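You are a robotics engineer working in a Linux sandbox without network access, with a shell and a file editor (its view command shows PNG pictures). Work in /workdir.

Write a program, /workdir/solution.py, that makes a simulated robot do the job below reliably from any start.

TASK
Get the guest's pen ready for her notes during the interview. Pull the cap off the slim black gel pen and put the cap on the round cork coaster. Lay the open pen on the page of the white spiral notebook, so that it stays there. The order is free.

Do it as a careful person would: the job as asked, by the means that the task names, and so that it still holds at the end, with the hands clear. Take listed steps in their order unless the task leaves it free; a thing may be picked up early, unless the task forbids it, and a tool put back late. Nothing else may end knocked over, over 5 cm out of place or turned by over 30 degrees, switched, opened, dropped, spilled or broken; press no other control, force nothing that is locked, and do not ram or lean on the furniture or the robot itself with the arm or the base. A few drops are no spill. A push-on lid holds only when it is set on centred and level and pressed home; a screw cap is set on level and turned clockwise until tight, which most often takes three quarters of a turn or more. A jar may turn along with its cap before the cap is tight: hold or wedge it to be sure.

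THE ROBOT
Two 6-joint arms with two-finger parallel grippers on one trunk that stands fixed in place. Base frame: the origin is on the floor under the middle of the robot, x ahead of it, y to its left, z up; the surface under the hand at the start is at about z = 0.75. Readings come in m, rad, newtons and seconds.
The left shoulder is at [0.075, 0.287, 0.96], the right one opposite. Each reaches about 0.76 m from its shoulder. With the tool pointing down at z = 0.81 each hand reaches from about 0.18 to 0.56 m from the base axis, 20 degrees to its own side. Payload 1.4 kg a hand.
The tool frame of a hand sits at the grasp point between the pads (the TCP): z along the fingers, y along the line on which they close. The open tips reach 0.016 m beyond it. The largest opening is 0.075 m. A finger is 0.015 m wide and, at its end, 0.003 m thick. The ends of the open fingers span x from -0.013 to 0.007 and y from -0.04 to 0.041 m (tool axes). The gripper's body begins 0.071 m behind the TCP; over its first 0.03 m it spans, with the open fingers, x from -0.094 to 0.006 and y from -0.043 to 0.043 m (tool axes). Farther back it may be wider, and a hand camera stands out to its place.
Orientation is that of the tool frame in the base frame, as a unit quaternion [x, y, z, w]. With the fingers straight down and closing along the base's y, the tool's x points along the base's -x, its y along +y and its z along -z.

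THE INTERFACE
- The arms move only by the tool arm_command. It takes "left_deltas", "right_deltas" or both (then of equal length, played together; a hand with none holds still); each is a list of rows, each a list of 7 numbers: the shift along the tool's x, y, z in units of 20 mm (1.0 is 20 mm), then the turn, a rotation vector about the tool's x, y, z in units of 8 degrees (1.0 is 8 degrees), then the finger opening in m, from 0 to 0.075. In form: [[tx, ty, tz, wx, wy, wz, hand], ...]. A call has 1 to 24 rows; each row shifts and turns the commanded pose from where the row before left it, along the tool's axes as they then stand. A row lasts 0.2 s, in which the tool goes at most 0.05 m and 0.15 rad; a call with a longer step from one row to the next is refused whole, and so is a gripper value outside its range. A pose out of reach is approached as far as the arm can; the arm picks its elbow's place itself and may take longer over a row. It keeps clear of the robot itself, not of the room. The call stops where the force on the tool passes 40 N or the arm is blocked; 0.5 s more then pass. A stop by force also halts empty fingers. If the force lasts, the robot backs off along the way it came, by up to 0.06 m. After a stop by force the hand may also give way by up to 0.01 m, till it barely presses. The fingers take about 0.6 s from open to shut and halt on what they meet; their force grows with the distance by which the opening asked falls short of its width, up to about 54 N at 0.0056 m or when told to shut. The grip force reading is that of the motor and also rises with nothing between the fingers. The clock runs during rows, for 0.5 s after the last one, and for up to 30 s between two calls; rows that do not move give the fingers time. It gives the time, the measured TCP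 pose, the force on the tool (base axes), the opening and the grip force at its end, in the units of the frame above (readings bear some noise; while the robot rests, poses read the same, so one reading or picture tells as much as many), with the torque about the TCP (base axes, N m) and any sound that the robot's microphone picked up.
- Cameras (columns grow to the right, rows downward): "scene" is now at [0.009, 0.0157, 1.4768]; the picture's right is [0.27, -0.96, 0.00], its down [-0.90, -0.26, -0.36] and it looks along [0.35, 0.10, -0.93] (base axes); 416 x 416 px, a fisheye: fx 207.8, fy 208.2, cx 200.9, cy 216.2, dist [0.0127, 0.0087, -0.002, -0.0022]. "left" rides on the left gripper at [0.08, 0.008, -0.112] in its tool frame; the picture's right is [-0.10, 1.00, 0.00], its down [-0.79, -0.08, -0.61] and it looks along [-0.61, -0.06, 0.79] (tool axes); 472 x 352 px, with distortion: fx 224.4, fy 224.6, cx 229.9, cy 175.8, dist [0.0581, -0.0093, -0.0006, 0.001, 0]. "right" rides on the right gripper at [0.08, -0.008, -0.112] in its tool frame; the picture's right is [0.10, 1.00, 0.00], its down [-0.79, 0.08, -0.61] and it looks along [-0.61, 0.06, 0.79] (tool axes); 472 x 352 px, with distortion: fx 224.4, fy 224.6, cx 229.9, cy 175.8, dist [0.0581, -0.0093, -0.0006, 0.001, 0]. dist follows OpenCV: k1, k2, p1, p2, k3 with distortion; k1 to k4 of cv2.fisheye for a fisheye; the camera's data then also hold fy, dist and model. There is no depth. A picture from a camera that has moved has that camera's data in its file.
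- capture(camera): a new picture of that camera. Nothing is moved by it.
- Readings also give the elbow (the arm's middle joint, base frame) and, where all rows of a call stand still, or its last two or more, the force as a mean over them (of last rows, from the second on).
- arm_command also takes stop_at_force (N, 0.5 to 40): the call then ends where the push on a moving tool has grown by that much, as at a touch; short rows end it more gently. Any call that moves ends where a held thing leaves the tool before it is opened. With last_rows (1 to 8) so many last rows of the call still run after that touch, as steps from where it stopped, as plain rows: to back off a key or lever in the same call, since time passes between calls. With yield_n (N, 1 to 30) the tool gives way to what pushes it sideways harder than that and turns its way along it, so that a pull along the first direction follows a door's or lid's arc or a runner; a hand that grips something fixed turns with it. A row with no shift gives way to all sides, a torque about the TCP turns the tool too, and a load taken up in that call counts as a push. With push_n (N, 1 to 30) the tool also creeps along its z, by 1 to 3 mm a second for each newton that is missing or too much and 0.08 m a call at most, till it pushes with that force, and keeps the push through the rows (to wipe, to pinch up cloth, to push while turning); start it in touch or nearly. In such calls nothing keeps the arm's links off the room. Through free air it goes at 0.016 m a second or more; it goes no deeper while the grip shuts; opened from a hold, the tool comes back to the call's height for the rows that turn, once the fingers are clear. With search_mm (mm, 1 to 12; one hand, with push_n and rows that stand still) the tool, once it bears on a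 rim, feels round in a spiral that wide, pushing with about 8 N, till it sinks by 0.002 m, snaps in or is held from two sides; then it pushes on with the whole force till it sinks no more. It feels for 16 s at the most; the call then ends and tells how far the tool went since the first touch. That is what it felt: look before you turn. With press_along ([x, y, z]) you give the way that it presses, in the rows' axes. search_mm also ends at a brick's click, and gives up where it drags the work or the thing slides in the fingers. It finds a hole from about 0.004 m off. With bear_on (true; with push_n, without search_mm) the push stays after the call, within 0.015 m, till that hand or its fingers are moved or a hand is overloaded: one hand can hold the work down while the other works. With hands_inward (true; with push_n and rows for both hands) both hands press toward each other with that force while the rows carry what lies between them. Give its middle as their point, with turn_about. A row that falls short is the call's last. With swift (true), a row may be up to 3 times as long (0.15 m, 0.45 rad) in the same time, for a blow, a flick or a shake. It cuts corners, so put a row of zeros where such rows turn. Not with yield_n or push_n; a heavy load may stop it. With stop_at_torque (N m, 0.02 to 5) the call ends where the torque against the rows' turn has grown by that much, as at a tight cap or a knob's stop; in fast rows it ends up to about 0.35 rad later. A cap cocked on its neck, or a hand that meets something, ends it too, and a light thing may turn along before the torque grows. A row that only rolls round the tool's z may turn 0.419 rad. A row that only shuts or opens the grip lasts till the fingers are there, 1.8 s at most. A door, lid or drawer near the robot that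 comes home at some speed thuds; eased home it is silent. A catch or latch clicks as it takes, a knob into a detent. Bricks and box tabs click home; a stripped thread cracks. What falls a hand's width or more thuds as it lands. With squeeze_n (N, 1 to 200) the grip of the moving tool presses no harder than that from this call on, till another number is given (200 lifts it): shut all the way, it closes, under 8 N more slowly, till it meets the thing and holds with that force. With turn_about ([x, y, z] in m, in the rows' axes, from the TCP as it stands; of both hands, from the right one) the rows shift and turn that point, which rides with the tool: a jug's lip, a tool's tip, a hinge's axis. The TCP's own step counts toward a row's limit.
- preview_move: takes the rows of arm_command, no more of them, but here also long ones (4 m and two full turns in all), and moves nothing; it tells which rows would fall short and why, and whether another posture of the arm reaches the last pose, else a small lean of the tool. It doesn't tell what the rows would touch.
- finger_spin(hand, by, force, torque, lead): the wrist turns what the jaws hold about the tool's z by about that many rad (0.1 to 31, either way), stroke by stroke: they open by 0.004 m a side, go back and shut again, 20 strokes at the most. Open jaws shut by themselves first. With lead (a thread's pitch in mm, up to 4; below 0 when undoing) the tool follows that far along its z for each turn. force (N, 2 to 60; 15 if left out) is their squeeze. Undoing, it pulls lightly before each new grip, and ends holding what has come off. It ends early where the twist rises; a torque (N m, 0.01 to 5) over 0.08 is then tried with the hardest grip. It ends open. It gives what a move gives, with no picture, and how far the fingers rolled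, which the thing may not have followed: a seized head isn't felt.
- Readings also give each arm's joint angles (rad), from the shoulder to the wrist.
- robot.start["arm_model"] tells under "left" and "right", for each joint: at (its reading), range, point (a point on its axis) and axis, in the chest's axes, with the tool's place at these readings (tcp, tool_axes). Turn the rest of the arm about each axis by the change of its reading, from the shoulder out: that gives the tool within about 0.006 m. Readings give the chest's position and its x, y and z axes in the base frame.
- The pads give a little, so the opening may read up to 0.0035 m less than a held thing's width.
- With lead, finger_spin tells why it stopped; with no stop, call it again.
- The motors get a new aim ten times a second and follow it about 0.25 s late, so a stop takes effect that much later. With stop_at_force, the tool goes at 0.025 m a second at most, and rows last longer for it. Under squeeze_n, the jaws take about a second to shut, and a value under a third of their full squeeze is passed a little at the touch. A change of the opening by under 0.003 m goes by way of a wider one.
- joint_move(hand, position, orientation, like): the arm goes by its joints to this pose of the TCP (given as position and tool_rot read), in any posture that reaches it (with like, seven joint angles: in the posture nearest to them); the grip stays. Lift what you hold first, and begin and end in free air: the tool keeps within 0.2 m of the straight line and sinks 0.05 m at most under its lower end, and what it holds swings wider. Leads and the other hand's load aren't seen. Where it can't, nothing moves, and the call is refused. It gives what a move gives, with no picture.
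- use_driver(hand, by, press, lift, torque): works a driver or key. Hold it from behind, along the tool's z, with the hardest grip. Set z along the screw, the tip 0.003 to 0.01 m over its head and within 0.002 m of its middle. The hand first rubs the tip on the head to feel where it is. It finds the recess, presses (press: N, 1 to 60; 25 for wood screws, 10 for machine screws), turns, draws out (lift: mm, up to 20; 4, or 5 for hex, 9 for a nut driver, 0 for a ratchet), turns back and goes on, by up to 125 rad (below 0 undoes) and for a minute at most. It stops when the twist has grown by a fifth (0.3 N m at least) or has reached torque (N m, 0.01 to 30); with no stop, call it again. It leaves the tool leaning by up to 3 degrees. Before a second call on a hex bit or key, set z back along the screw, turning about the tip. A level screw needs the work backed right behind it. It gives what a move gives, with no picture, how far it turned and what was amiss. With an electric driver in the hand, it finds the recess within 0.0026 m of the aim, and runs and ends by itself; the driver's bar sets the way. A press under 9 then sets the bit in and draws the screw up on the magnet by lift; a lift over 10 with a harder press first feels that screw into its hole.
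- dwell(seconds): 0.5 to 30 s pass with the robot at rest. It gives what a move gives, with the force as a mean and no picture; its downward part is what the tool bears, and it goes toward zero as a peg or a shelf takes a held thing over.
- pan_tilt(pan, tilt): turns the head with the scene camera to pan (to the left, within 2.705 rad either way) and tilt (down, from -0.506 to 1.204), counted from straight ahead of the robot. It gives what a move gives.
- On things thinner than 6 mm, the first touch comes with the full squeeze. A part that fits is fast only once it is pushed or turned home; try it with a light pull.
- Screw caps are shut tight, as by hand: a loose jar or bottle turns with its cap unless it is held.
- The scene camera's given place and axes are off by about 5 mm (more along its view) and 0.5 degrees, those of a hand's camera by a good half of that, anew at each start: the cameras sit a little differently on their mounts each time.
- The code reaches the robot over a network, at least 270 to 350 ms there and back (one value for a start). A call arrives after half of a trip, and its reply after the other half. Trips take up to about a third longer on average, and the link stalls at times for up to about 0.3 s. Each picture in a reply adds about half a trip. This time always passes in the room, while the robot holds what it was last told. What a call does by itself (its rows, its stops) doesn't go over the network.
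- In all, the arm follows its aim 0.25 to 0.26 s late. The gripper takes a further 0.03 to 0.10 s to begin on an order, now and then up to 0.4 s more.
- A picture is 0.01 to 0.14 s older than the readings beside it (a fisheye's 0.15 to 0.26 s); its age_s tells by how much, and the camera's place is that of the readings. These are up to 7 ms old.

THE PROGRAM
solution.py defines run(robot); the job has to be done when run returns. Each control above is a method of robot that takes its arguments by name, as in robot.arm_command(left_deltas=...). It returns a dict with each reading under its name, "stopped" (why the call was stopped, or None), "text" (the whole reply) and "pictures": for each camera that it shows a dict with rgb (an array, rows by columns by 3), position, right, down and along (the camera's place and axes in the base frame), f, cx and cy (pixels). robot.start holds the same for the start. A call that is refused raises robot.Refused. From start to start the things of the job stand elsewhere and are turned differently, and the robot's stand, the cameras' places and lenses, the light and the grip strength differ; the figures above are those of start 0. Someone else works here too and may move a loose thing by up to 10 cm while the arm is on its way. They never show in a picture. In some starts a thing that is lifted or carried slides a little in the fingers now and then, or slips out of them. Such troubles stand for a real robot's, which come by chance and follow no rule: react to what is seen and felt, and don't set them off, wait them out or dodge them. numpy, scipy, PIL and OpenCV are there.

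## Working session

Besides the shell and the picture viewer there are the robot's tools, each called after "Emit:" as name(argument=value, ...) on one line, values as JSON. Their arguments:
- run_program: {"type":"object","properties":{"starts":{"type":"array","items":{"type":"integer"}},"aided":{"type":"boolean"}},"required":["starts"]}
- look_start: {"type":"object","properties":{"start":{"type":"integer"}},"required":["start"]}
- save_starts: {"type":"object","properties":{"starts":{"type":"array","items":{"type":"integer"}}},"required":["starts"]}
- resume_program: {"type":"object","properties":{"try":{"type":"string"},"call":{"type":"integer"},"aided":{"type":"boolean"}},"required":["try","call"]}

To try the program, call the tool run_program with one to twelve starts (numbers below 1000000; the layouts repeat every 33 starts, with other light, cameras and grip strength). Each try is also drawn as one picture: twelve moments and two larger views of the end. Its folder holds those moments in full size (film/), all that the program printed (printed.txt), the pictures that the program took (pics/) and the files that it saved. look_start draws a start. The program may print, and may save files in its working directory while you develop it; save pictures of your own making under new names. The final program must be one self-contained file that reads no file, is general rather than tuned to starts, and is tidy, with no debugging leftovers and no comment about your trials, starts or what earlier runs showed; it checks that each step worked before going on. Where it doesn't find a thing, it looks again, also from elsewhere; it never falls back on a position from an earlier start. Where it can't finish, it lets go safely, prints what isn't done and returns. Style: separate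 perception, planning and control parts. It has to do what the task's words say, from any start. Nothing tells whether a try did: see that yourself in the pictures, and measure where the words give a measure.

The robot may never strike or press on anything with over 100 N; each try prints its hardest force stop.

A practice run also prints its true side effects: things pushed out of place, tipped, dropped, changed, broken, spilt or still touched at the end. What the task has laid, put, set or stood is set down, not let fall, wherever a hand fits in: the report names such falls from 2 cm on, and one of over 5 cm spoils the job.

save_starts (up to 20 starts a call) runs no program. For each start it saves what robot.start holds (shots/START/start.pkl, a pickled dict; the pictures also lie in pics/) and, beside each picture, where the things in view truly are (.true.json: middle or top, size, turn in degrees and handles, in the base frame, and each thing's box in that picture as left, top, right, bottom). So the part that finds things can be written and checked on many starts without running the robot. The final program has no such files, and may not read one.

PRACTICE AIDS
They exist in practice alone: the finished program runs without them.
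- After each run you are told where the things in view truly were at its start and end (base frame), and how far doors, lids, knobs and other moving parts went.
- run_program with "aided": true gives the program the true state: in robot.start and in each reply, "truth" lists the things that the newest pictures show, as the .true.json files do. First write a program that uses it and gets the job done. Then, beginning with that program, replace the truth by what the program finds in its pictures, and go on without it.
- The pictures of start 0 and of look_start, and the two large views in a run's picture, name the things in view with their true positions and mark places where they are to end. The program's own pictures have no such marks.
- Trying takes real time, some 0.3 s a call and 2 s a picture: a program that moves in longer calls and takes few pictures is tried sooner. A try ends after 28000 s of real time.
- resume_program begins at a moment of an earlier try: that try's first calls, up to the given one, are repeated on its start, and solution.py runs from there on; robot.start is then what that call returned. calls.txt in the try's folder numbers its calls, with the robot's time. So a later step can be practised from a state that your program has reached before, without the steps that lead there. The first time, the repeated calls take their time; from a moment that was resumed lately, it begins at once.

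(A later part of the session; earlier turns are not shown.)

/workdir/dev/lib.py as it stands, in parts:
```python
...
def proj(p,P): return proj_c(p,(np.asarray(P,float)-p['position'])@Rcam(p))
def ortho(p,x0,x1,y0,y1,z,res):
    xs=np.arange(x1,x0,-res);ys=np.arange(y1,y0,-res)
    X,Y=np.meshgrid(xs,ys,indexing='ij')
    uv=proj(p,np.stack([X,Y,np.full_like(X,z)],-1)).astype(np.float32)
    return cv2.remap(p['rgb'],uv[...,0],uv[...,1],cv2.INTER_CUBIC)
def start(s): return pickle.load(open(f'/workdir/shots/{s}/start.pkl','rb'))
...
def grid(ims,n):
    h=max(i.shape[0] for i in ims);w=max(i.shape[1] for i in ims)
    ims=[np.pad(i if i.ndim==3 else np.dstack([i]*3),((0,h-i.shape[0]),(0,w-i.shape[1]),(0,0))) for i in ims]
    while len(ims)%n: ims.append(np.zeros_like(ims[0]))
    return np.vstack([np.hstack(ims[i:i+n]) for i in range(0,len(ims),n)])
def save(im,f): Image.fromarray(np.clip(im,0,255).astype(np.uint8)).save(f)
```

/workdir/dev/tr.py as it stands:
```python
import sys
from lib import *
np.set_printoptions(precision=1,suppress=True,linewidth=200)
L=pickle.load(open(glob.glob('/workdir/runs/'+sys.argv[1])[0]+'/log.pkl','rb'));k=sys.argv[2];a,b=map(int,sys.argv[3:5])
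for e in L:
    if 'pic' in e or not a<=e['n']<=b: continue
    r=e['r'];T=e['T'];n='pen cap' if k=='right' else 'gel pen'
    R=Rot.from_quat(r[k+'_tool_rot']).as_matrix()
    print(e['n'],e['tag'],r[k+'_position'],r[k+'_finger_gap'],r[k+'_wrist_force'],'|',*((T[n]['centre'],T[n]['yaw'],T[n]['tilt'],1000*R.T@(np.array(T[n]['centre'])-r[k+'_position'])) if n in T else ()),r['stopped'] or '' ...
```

```bash
cd /workdir/dev; sed -i "s/'time','stopped'))/'time','stop'))/; s/r\[k+'_wrist_force'\],'|'/r[k+'_wrist_force'],r['time'],r[k+'_joint angles'],'|'/" tr.py; python3 tr.py 007_start14 right 37 45 | cut -c1-190; echo; python3 tr.py 007_start1 right 24 34; echo;  python3 tr.py 007_start29 right 27 36; python3 - <<'E'
from lib import *
ims=[]
for s in [1,29,6]:
    L=pickle.load(open(f'/workdir/runs/007_start{s}/log.pkl','rb'))
    ims+=[e['pic']['rgb'] for e in L if 'pic' in e and e['tag'] in('pre2','at','shutL')]
save(grid(ims,4),'/workdir/m.png')
E
```

```text
37 toco [0.662, -0.308, 0.8043] 0.0129 [-8.1, 1.1, 0.5] 72.1 [-0.014, 1.122, 0.0, 0.871, 0.564, 1.571, 0.0] | [0.663, -0.306, 0.786] -96.0 72 [ 9.3  2.  15.8]  
40 colow [0.6835, -0.3072, 0.7852] 0.0129 [-9.5, -0.4, 1.4] 75.3 [-0.012, 1.309, 0.0, 0.579, 0.665, 1.567, 0.0] | [0.682, -0.306, 0.766] -96.0 72 [11.9  1.1 15.1]  
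41 touch [0.6827, -0.3081, 0.7852] 0.0129 [8.7, 0.0, 1.9] 77.0 [-0.014, 1.307, 0.0, 0.579, 0.668, 1.571, 0.002] | [0.681, -0.307, 0.766] -96.0 72 [12.1  1.  15. ]  
42 touch [0.6831, -0.3077, 0.7845] 0.0129 [-5.4, -0.3, 2.2] 78.6 [-0.012, 1.309, 0.0, 0.578, 0.665, 1.571, 0.002] | [0.682, -0.307, 0.766] -97.0 72 [11.2  0.7 14.8]  
43 touched [0.6852, -0.3075, 0.7887] 0.0129 [-14.7, 0.9, 0.6] 80.4 [-0.012, 1.346, 0.0, 0.487, 0.726, 1.571, 0.002] | [0.68, -0.307, 0.769] -96.0 72 [15.2  0.4 13.6]  
44 ease [0.6885, -0.3073, 0.7965] 0.0129 [-9.2, -0.5, 1.4] 82.1 [-0.012, 1.372, 0.0, 0.408, 0.77, 1.571, -0.003] | [0.679, -0.307, 0.777] -96.0 72 [18.8  0.2 10.9]  
45 openR [0.6753, -0.3072, 0.7722] 0.0281 [12.6, 0.8, -2.4] 84.7 [-0.012, 1.386, 0.0, 0.452, 0.773, 1.571, -0.003] | [0.67, -0.307, 0.762] -89.0 90 [9.7 0.2 6.1] stopped in row 3 (right hand

24 meet [0.5245, -0.1055, 0.7949] 0.0131 [1.3, -0.3, 1.2] 50.4 [0.18, 0.791, 0.0, 1.756, -0.054, 1.045, 0.737] | [0.527, -0.096, 0.789] -103.0 89 [ 2.9  2.9 10.7]  
26 pre [0.5242, -0.1057, 0.7945] 0.0131 [0.6, 0.7, 0.9] 56.2 [0.178, 0.792, 0.0, 1.756, -0.054, 1.045, 0.737] | [0.527, -0.097, 0.789] -103.0 89 [ 2.3  2.6 10.1]  
28 pre2 [0.5241, -0.1058, 0.7944] 0.0131 [0.3, 1.0, 0.5] 59.5 [0.178, 0.792, 0.0, 1.756, -0.054, 1.045, 0.737] | [0.527, -0.097, 0.789] -103.0 89 [ 2.2  2.8 10.1]  
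30 at [0.5273, -0.1136, 0.792] 0.0131 [1.3, -1.5, -0.5] 62.2 [0.168, 0.792, 0.0, 1.756, -0.054, 1.068, 0.719] | [0.532, -0.108, 0.786] -103.0 88 [-0.5  0.7  9.4]  
33 shutL [0.5261, -0.1112, 0.793] 0.0131 [0.3, -1.0, 1.1] 64.9 [0.169, 0.792, 0.0, 1.758, -0.054, 1.054, 0.73] | [0.53, -0.105, 0.787] -104.0 89 [0.4 0.9 9.4]  

27 meet [0.5204, -0.1041, 0.7963] 0.013 [2.4, 0.8, -1.9] 58.9 [0.265, 0.684, 0.0, 2.105, -0.579, 1.361, 0.899] | [0.527, -0.098, 0.799] -94.0 85 [-1.9  7.3  5.5]  
29 pre [0.5203, -0.1044, 0.7963] 0.013 [2.0, 0.7, -2.2] 64.8 [0.265, 0.684, 0.0, 2.105, -0.579, 1.361, 0.899] | [0.527, -0.098, 0.799] -94.0 85 [-1.8  7.6  5.7]  
31 pre2 [0.5203, -0.1045, 0.7964] 0.013 [2.2, 1.0, -1.7] 68.4 [0.264, 0.684, 0.0, 2.105, -0.579, 1.361, 0.899] | [0.527, -0.098, 0.799] -94.0 85 [-1.7  7.6  5.8]  
33 at [0.5255, -0.1155, 0.7947] 0.013 [2.5, -1.3, -1.3] 71.2 [0.251, 0.684, 0.0, 2.105, -0.579, 1.389, 0.88] | [0.533, -0.113, 0.798] -95.0 84 [-4.9  5.5  4.4]  
36 shutL [0.5221, -0.1092, 0.7954] 0.013 [1.4, -1.1, -1.1] 74.1 [0.257, 0.684, 0.0, 2.107, -0.578, 1.367, 0.895] | [0.53, -0.105, 0.799] -95.0 85 [-4.3  7.   5.1]  
```

View /workdir/m.png

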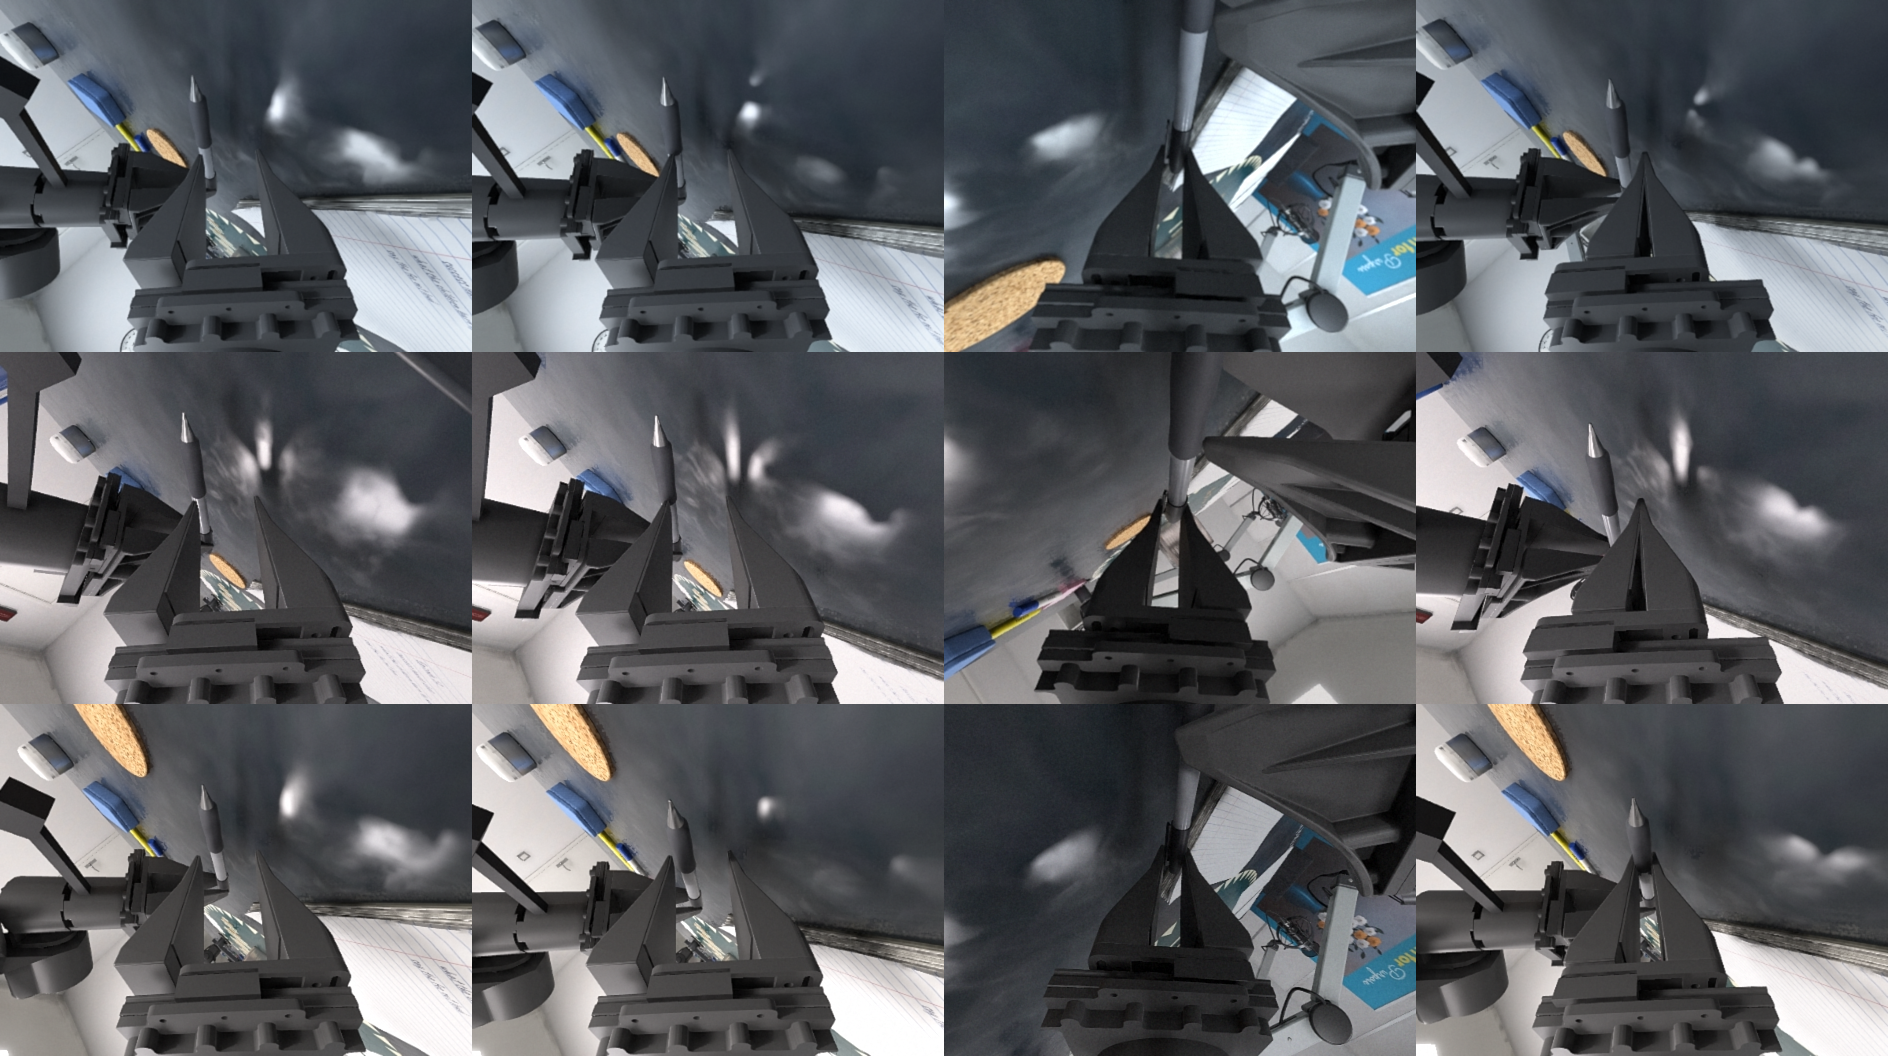

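```bash
cd /workdir/dev; python3 - <<'E'
from lib import *
ims=[];raw=[]
def strip(p,c,d,res=.0002,L=.1,W=.012):
    n=np.array([-d[1],d[0],0]);S,T=np.meshgrid(np.arange(-L,L,res),np.arange(-W,W,res))
    uv=proj(p,c+S[...,None]*d+T[...,None]*n).astype(np.float32)
    return cv2.remap(p['rgb'],uv[...,0],uv[...,1],cv2.INTER_CUBIC)
for f in sorted(glob.glob('/workdir/runs/007*/log.pkl')):
    L=pickle.load(open(f,'rb'))
    for e in L:
        if 'pic' in e and e['tag']=='survey':
            T=e['T'];c=np.array(T['gel pen']['centre']);d=np.array(T['pen cap']['centre'])-c;d[2]=0;d/=np.linalg.norm(d)
            ims.append(strip(e['pic'],c+.014*d,d,W=.02,L=.09));raw.append(e['pic']['rgb'])
save(grid(ims,2),'/workdir/m.png');save(grid(raw,4),'/workdir/m2.png')
E
```

```text
(no output)
```

View /workdir/m.png

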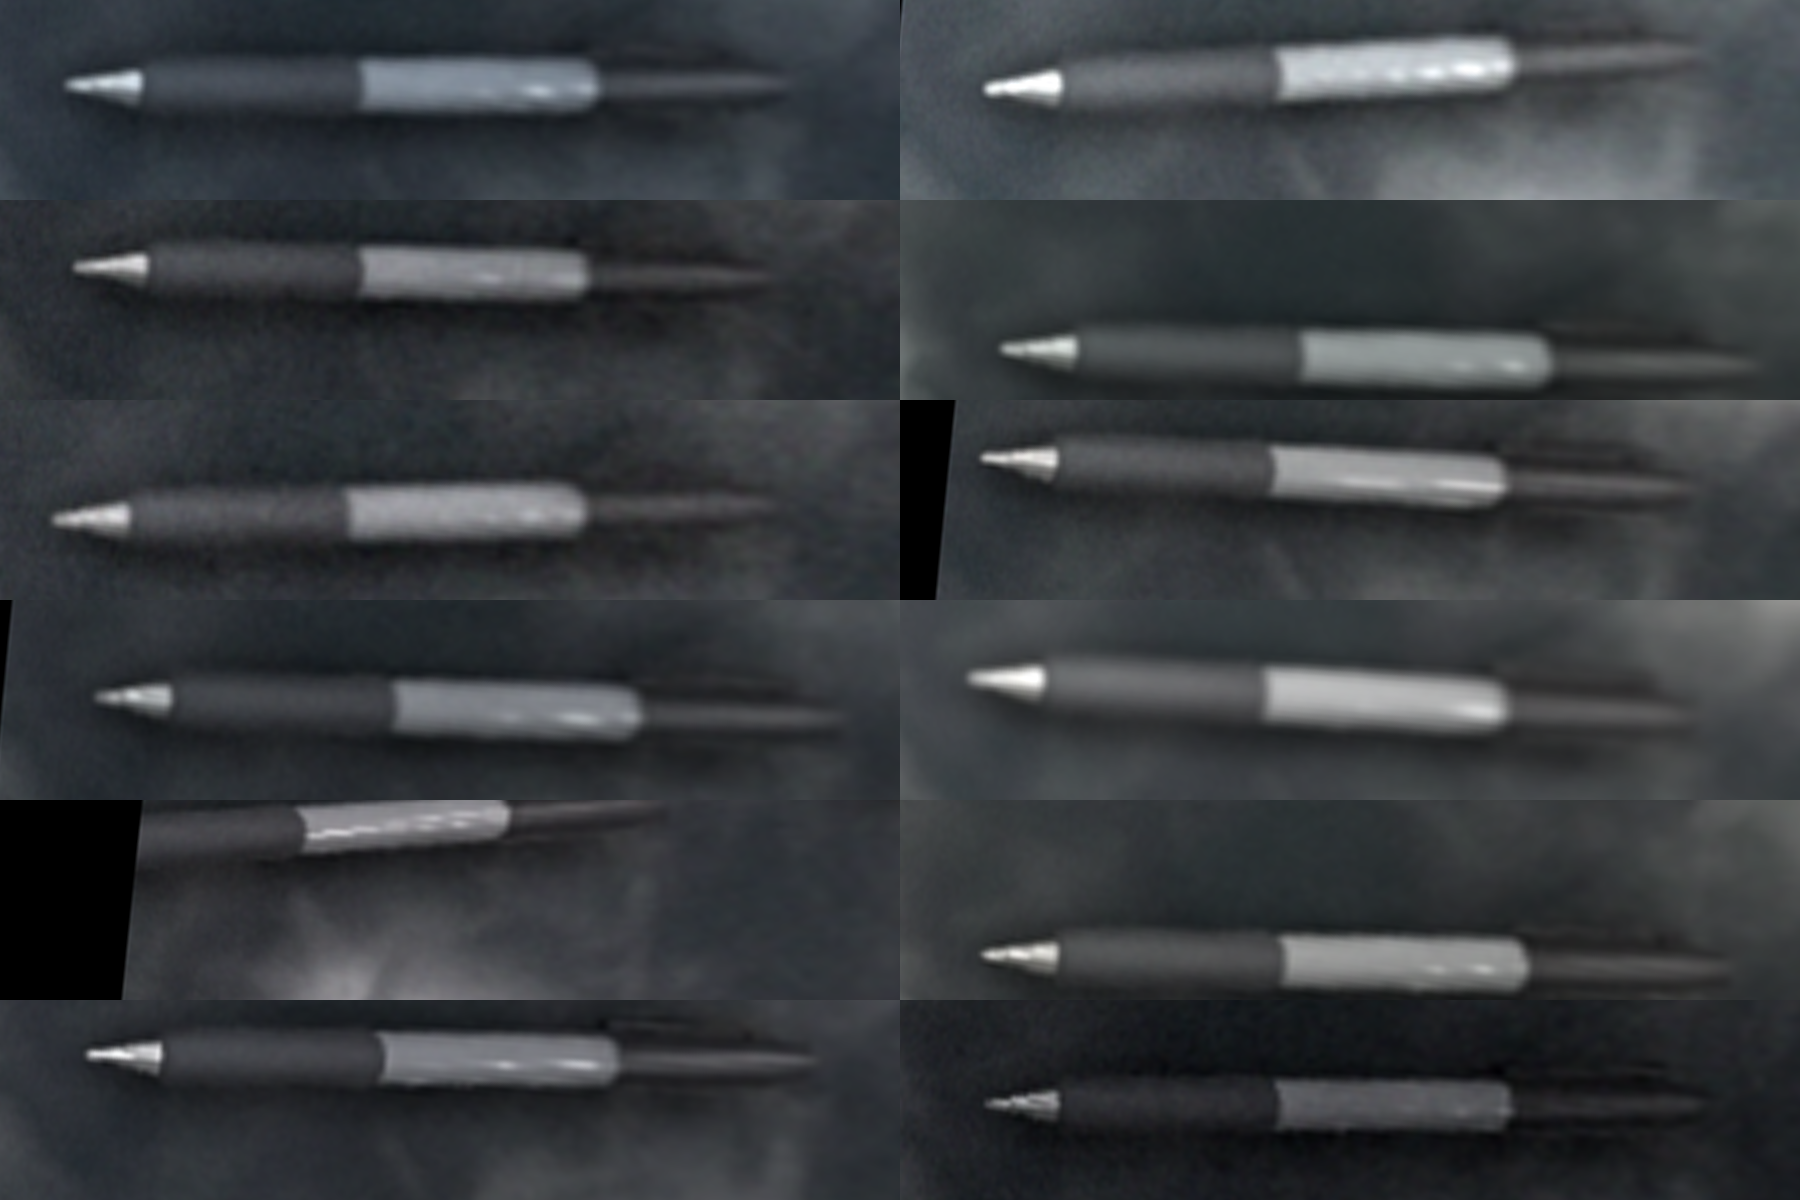

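View /workdir/m2.png

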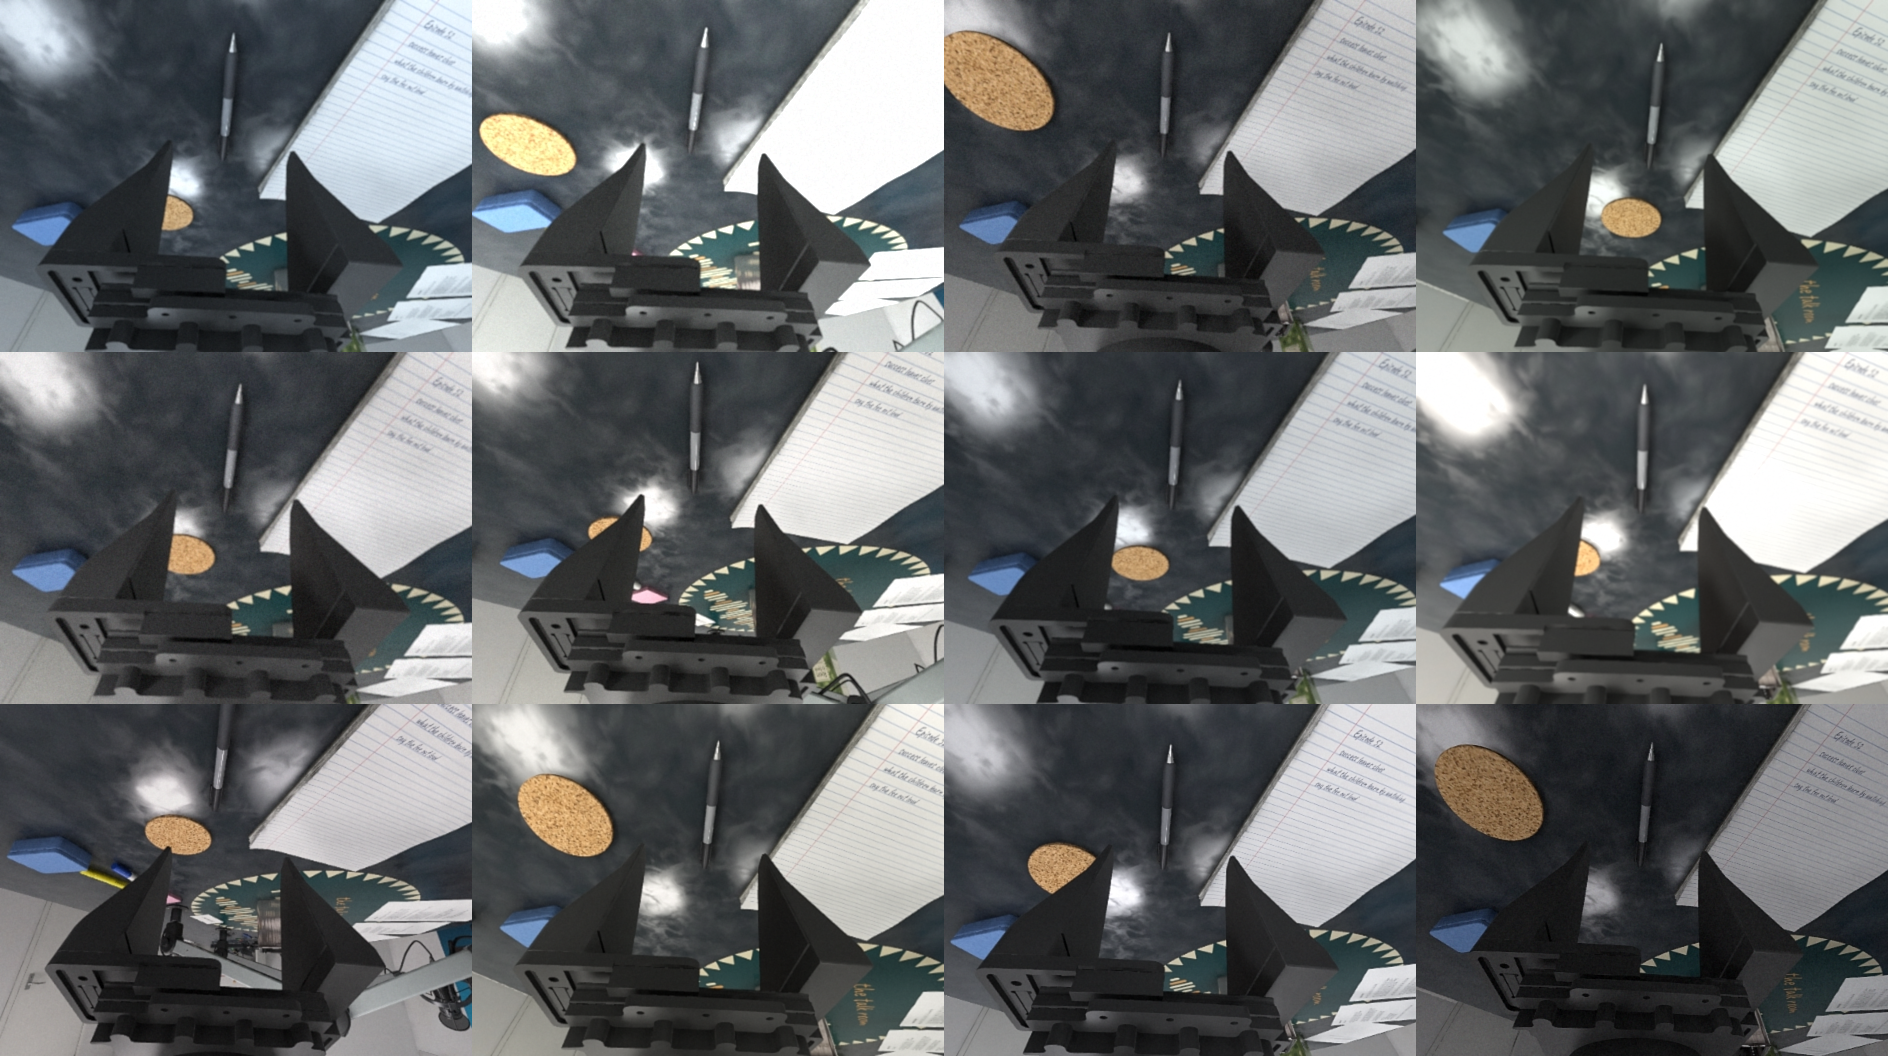

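```bash
cd /workdir/dev; python3 - <<'E'
from lib import *
np.set_printoptions(precision=4,suppress=True)
for s in range(4):
    d=start(s)
    for k in ['left','right']:
        R=Rot.from_quat(d[k+'_tool_rot']).as_matrix();p=d['pictures'][k]
        print(s,k,R.T@(p['position']-d[k+'_position']),R.T@p['along'],p['cx'],p['dist'])
ims=[]
for s in [2,6,14]:
    L=pickle.load(open(f'/workdir/runs/007_start{s}/log.pkl','rb'))
    for e in L:
        if 'pic' in e and e['tag'] in('park','toco','tonb'):
            ims.append(cv2.resize(e['pic']['rgb'],(380,284),interpolation=cv2.INTER_AREA) if e['cam']!='scene' else ortho(e['pic'],.28,.848,-.5,.26,.756,.002))
save(grid(ims,5),'/workdir/m.png')
E
```

```text
0 left [ 0.0799  0.0076 -0.1122] [-0.6095 -0.0598  0.7905] 229.9 [ 0.0581 -0.0093 -0.0006  0.001   0.    ]
0 right [ 0.08   -0.0085 -0.1108] [-0.6113  0.0597  0.7892] 229.9 [ 0.0581 -0.0093 -0.0006  0.001   0.    ]
1 left [ 0.0803  0.0075 -0.1121] [-0.6095 -0.0589  0.7906] 229.9 [ 0.0581 -0.0093 -0.0006  0.001   0.    ]
1 right [ 0.0804 -0.0077 -0.1112] [-0.6087  0.0584  0.7912] 229.9 [ 0.0581 -0.0093 -0.0006  0.001   0.    ]
2 left [ 0.08    0.0078 -0.112 ] [-0.6097 -0.0585  0.7905] 229.9 [ 0.0581 -0.0093 -0.0006  0.001   0.    ]
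2 right [ 0.0802 -0.0079 -0.1112] [-0.6083  0.0592  0.7914] 229.9 [ 0.0581 -0.0093 -0.0006  0.001   0.    ]
3 left [ 0.0798  0.0076 -0.1122] [-0.6093 -0.0591  0.7908] 229.9 [ 0.0581 -0.0093 -0.0006  0.001   0.    ]
3 right [ 0.0795 -0.008  -0.1109] [-0.6088  0.0606  0.791 ] 229.9 [ 0.0581 -0.0093 -0.0006  0.001   0.    ]
```

View /workdir/m.png

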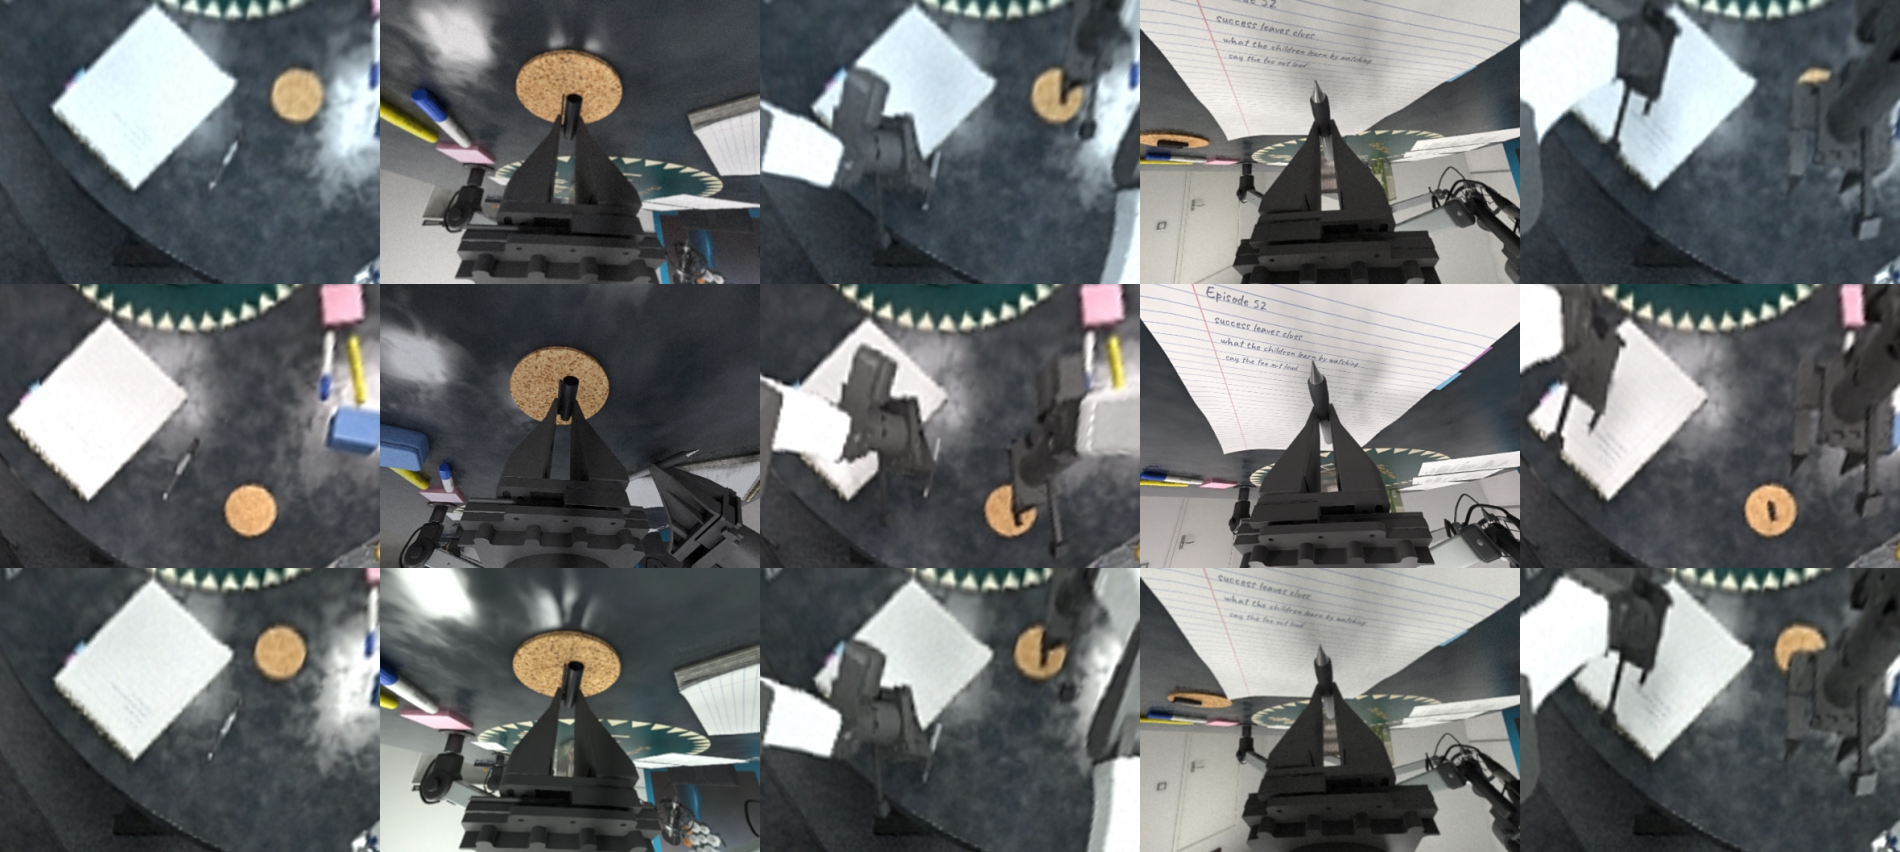

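```bash
cd /workdir; ls; ls dev runs; cat dev/lib.py dev/kin.py dev/ctl0.py
```

```text
dev
m.png
m2.png
m_right.png
m_scene.png
pics
runs
shots
solution.py
src
start0
summ.py
dev:
__pycache__
aided1.py
ctl0.py
exp.py
fr.py
fr2.py
kin.py
lib.py
sheet.py
tr.py

runs:
003_start0
004_start1
004_start2
005_start0
006_start1
006_start3
007_start1
007_start10
007_start11
007_start14
007_start2
007_start21
007_start26
007_start28
007_start29
007_start3
007_start4
007_start6
import numpy as np, cv2, json, glob, pickle
from PIL import Image
from scipy.spatial.transform import Rotation as Rot
def Rcam(p): return np.stack([p['right'],p['down'],p['along']],1).astype(float)
def proj_c(p,Pc):
    Pc=np.asarray(Pc,float); d=np.asarray(p['dist'])
    if p['model']=='fisheye':
        r=np.hypot(Pc[...,0],Pc[...,1])+1e-12; th=np.arctan2(r,Pc[...,2]); t2=th*th
        s=th*(1+t2*(d[0]+t2*(d[1]+t2*(d[2]+t2*d[3]))))/r
        x=Pc[...,0]*s;y=Pc[...,1]*s
    else:
        z=np.maximum(Pc[...,2],1e-6);a=Pc[...,0]/z;b=Pc[...,1]/z;r2=np.minimum(a*a+b*b,4)
        k=1+r2*(d[0]+r2*(d[1]+r2*d[4]))
        x=a*k+2*d[2]*a*b+d[3]*(r2+2*a*a);y=b*k+d[2]*(r2+2*b*b)+2*d[3]*a*b
    return np.stack([p['f']*x+p['cx'],p['fy']*y+p['cy']],-1)
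def proj(p,P): return proj_c(p,(np.asarray(P,float)-p['position'])@Rcam(p))
def ortho(p,x0,x1,y0,y1,z,res):
    xs=np.arange(x1,x0,-res);ys=np.arange(y1,y0,-res)
    X,Y=np.meshgrid(xs,ys,indexing='ij')
    uv=proj(p,np.stack([X,Y,np.full_like(X,z)],-1)).astype(np.float32)
    return cv2.remap(p['rgb'],uv[...,0],uv[...,1],cv2.INTER_CUBIC)
def start(s): return pickle.load(open(f'/workdir/shots/{s}/start.pkl','rb'))
def truth(s,cam=None):
    T={}
    for f in glob.glob(f'/workdir/shots/{s}/pics/*{cam or ""}.true.json'):
        for t in json.load(open(f))['things']: T[t['name']]=t
    return T
def grid(ims,n):
    h=max(i.shape[0] for i in ims);w=max(i.shape[1] for i in ims)
    ims=[np.pad(i if i.ndim==3 else np.dstack([i]*3),((0,h-i.shape[0]),(0,w-i.shape[1]),(0,0))) for i in ims]
    while len(ims)%n: ims.append(np.zeros_like(ims[0]))
    return np.vstack([np.hstack(ims[i:i+n]) for i in range(0,len(ims),n)])
def save(im,f): Image.fromarray(np.clip(im,0,255).astype(np.uint8)).save(f)
from lib import *
from scipy.optimize import least_squares
class Arm:
    def __init__(s,st,side):
        m=st['arm_model'][side]; s.at=np.array(m['at']); s.rng=np.array(m['range'])
        C=np.array(st['chest position']); A=np.array(st['chest axes']).T
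        s.pt=np.array(m['point'])@A.T+C; s.ax=np.array(m['axis'])@A.T
        s.tcp=A@np.array(m['tcp'])+C; s.R=A@np.array(m['tool_axes']).T
        s.idx=[i for i in range(7) if np.linalg.norm(s.ax[i])>.5]
    def fk(s,q,full=False):
        R=np.eye(3);t=np.zeros(3);P=[];Ax=[]
        for i in s.idx:
            a=s.ax[i]/np.linalg.norm(s.ax[i]);P.append(R@s.pt[i]+t);Ax.append(R@a)
            Ri=Rot.from_rotvec(a*(q[i]-s.at[i])).as_matrix()
            t=t+R@(s.pt[i]-Ri@s.pt[i]);R=R@Ri
        if full: return R@s.tcp+t,R@s.R,np.array(P),np.array(Ax)
        return R@s.tcp+t,R@s.R
    def ik(s,p,R,q0=None,margin=0.0):
        q=np.array(s.at if q0 is None else q0,float)
        for it in range(60):
            t,Rq,P,Ax=s.fk(q,True)
            e=np.r_[p-t,0.2*Rot.from_matrix(R@Rq.T).as_rotvec()]
            if np.linalg.norm(e)<1e-4:break
            J=np.vstack([np.cross(Ax,t-P).T,0.2*Ax.T])
            dq=J.T@np.linalg.solve(J@J.T+1e-4*np.eye(6),e)
            dq*=min(1,0.4/np.abs(dq).max())
            q[s.idx]=np.clip(q[s.idx]+dq,s.rng[s.idx,0]+margin,s.rng[s.idx,1]-margin)
        return q,np.linalg.norm(e)
def toolR(yaw,pitch=0,roll=0):
    # yaw: heading of the tool's -x; pitch>0: fingers point outward along heading
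    R0=np.array([[-1,0,0],[0,1,0],[0,0,-1.]])
    return Rot.from_euler('z',yaw,degrees=True).as_matrix()@Rot.from_euler('x',roll,degrees=True).as_matrix()@Rot.from_euler('y',-pitch,degrees=True).as_matrix()@R0
import numpy as np
from scipy.spatial.transform import Rotation
from kin import Arm, toolR
FRICTION=np.array([.0035,.012,0,.009,.005,.006,.006])
class Hand:
    def __init__(s,robot,side):
        s.robot=robot;s.side=side;s.r=robot.start;s.A=Arm(s.r,side);s.aim=s.pose();s.g=.075
        s.bias=np.zeros(7);s.log=[]
    def pose(s): return np.array(s.r[s.side+'_position']),Rotation.from_quat(s.r[s.side+'_tool_rot']).as_matrix()
    def q(s): return s.A.ik(*s.pose(),s.r[s.side+'_joint angles'])[0]
    def move(s,p,R,speed=.03,still=1,nmin=3,learn=1):
        p0,R0=s.pose();q0=s.q();qt,_=s.A.ik(p,R,q0)
        w=Rotation.from_matrix(R0.T@R).as_rotvec();qs=q0;qj=q0.copy();way=np.zeros(7)
        for f in np.linspace(0,1,6)[1:]:
            qs,_=s.A.ik(p0+f*(p-p0),R0@Rotation.from_rotvec(f*w).as_matrix(),qs)
            way=np.clip(way+(qs-qj)/.0015,-1,1);qj=qs
        pa,Ra=s.A.fk(qt+s.bias+FRICTION*way)
        pc,Rc=s.aim;w=Rotation.from_matrix(Rc.T@Ra).as_rotvec()
        L=max(np.linalg.norm(pa-pc),.3*np.linalg.norm(w))
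        n=int(min(24-still,max(nmin,np.ceil(1.6*L/speed),np.ceil(np.sqrt(L/.001)))))
        fs=(1-np.cos(np.linspace(0,np.pi,n+1)))/2
        rows=[[*((Rc@Rotation.from_rotvec(a*w).as_matrix()).T@(pa-pc)*(b-a)/.02),*(np.degrees(w*(b-a))/8),s.g] for a,b in zip(fs,fs[1:])]+[[0]*6+[s.g]]*still
        s.r=s.robot.arm_command(**{s.side+'_deltas':np.array(rows).tolist()});s.aim=(pa,Ra)
        q1=s.q();moved=np.abs(q1-q0)>.002;sure=np.abs(way)>.99
        s.log.append((q0,qt,q1,way.copy(),s.bias.copy(),s.pose()[0]-p,np.linalg.norm(p-p0)))
        s.bias+=np.where(sure,.25*np.clip(qt-q1,-.01,.01),0)*learn
```

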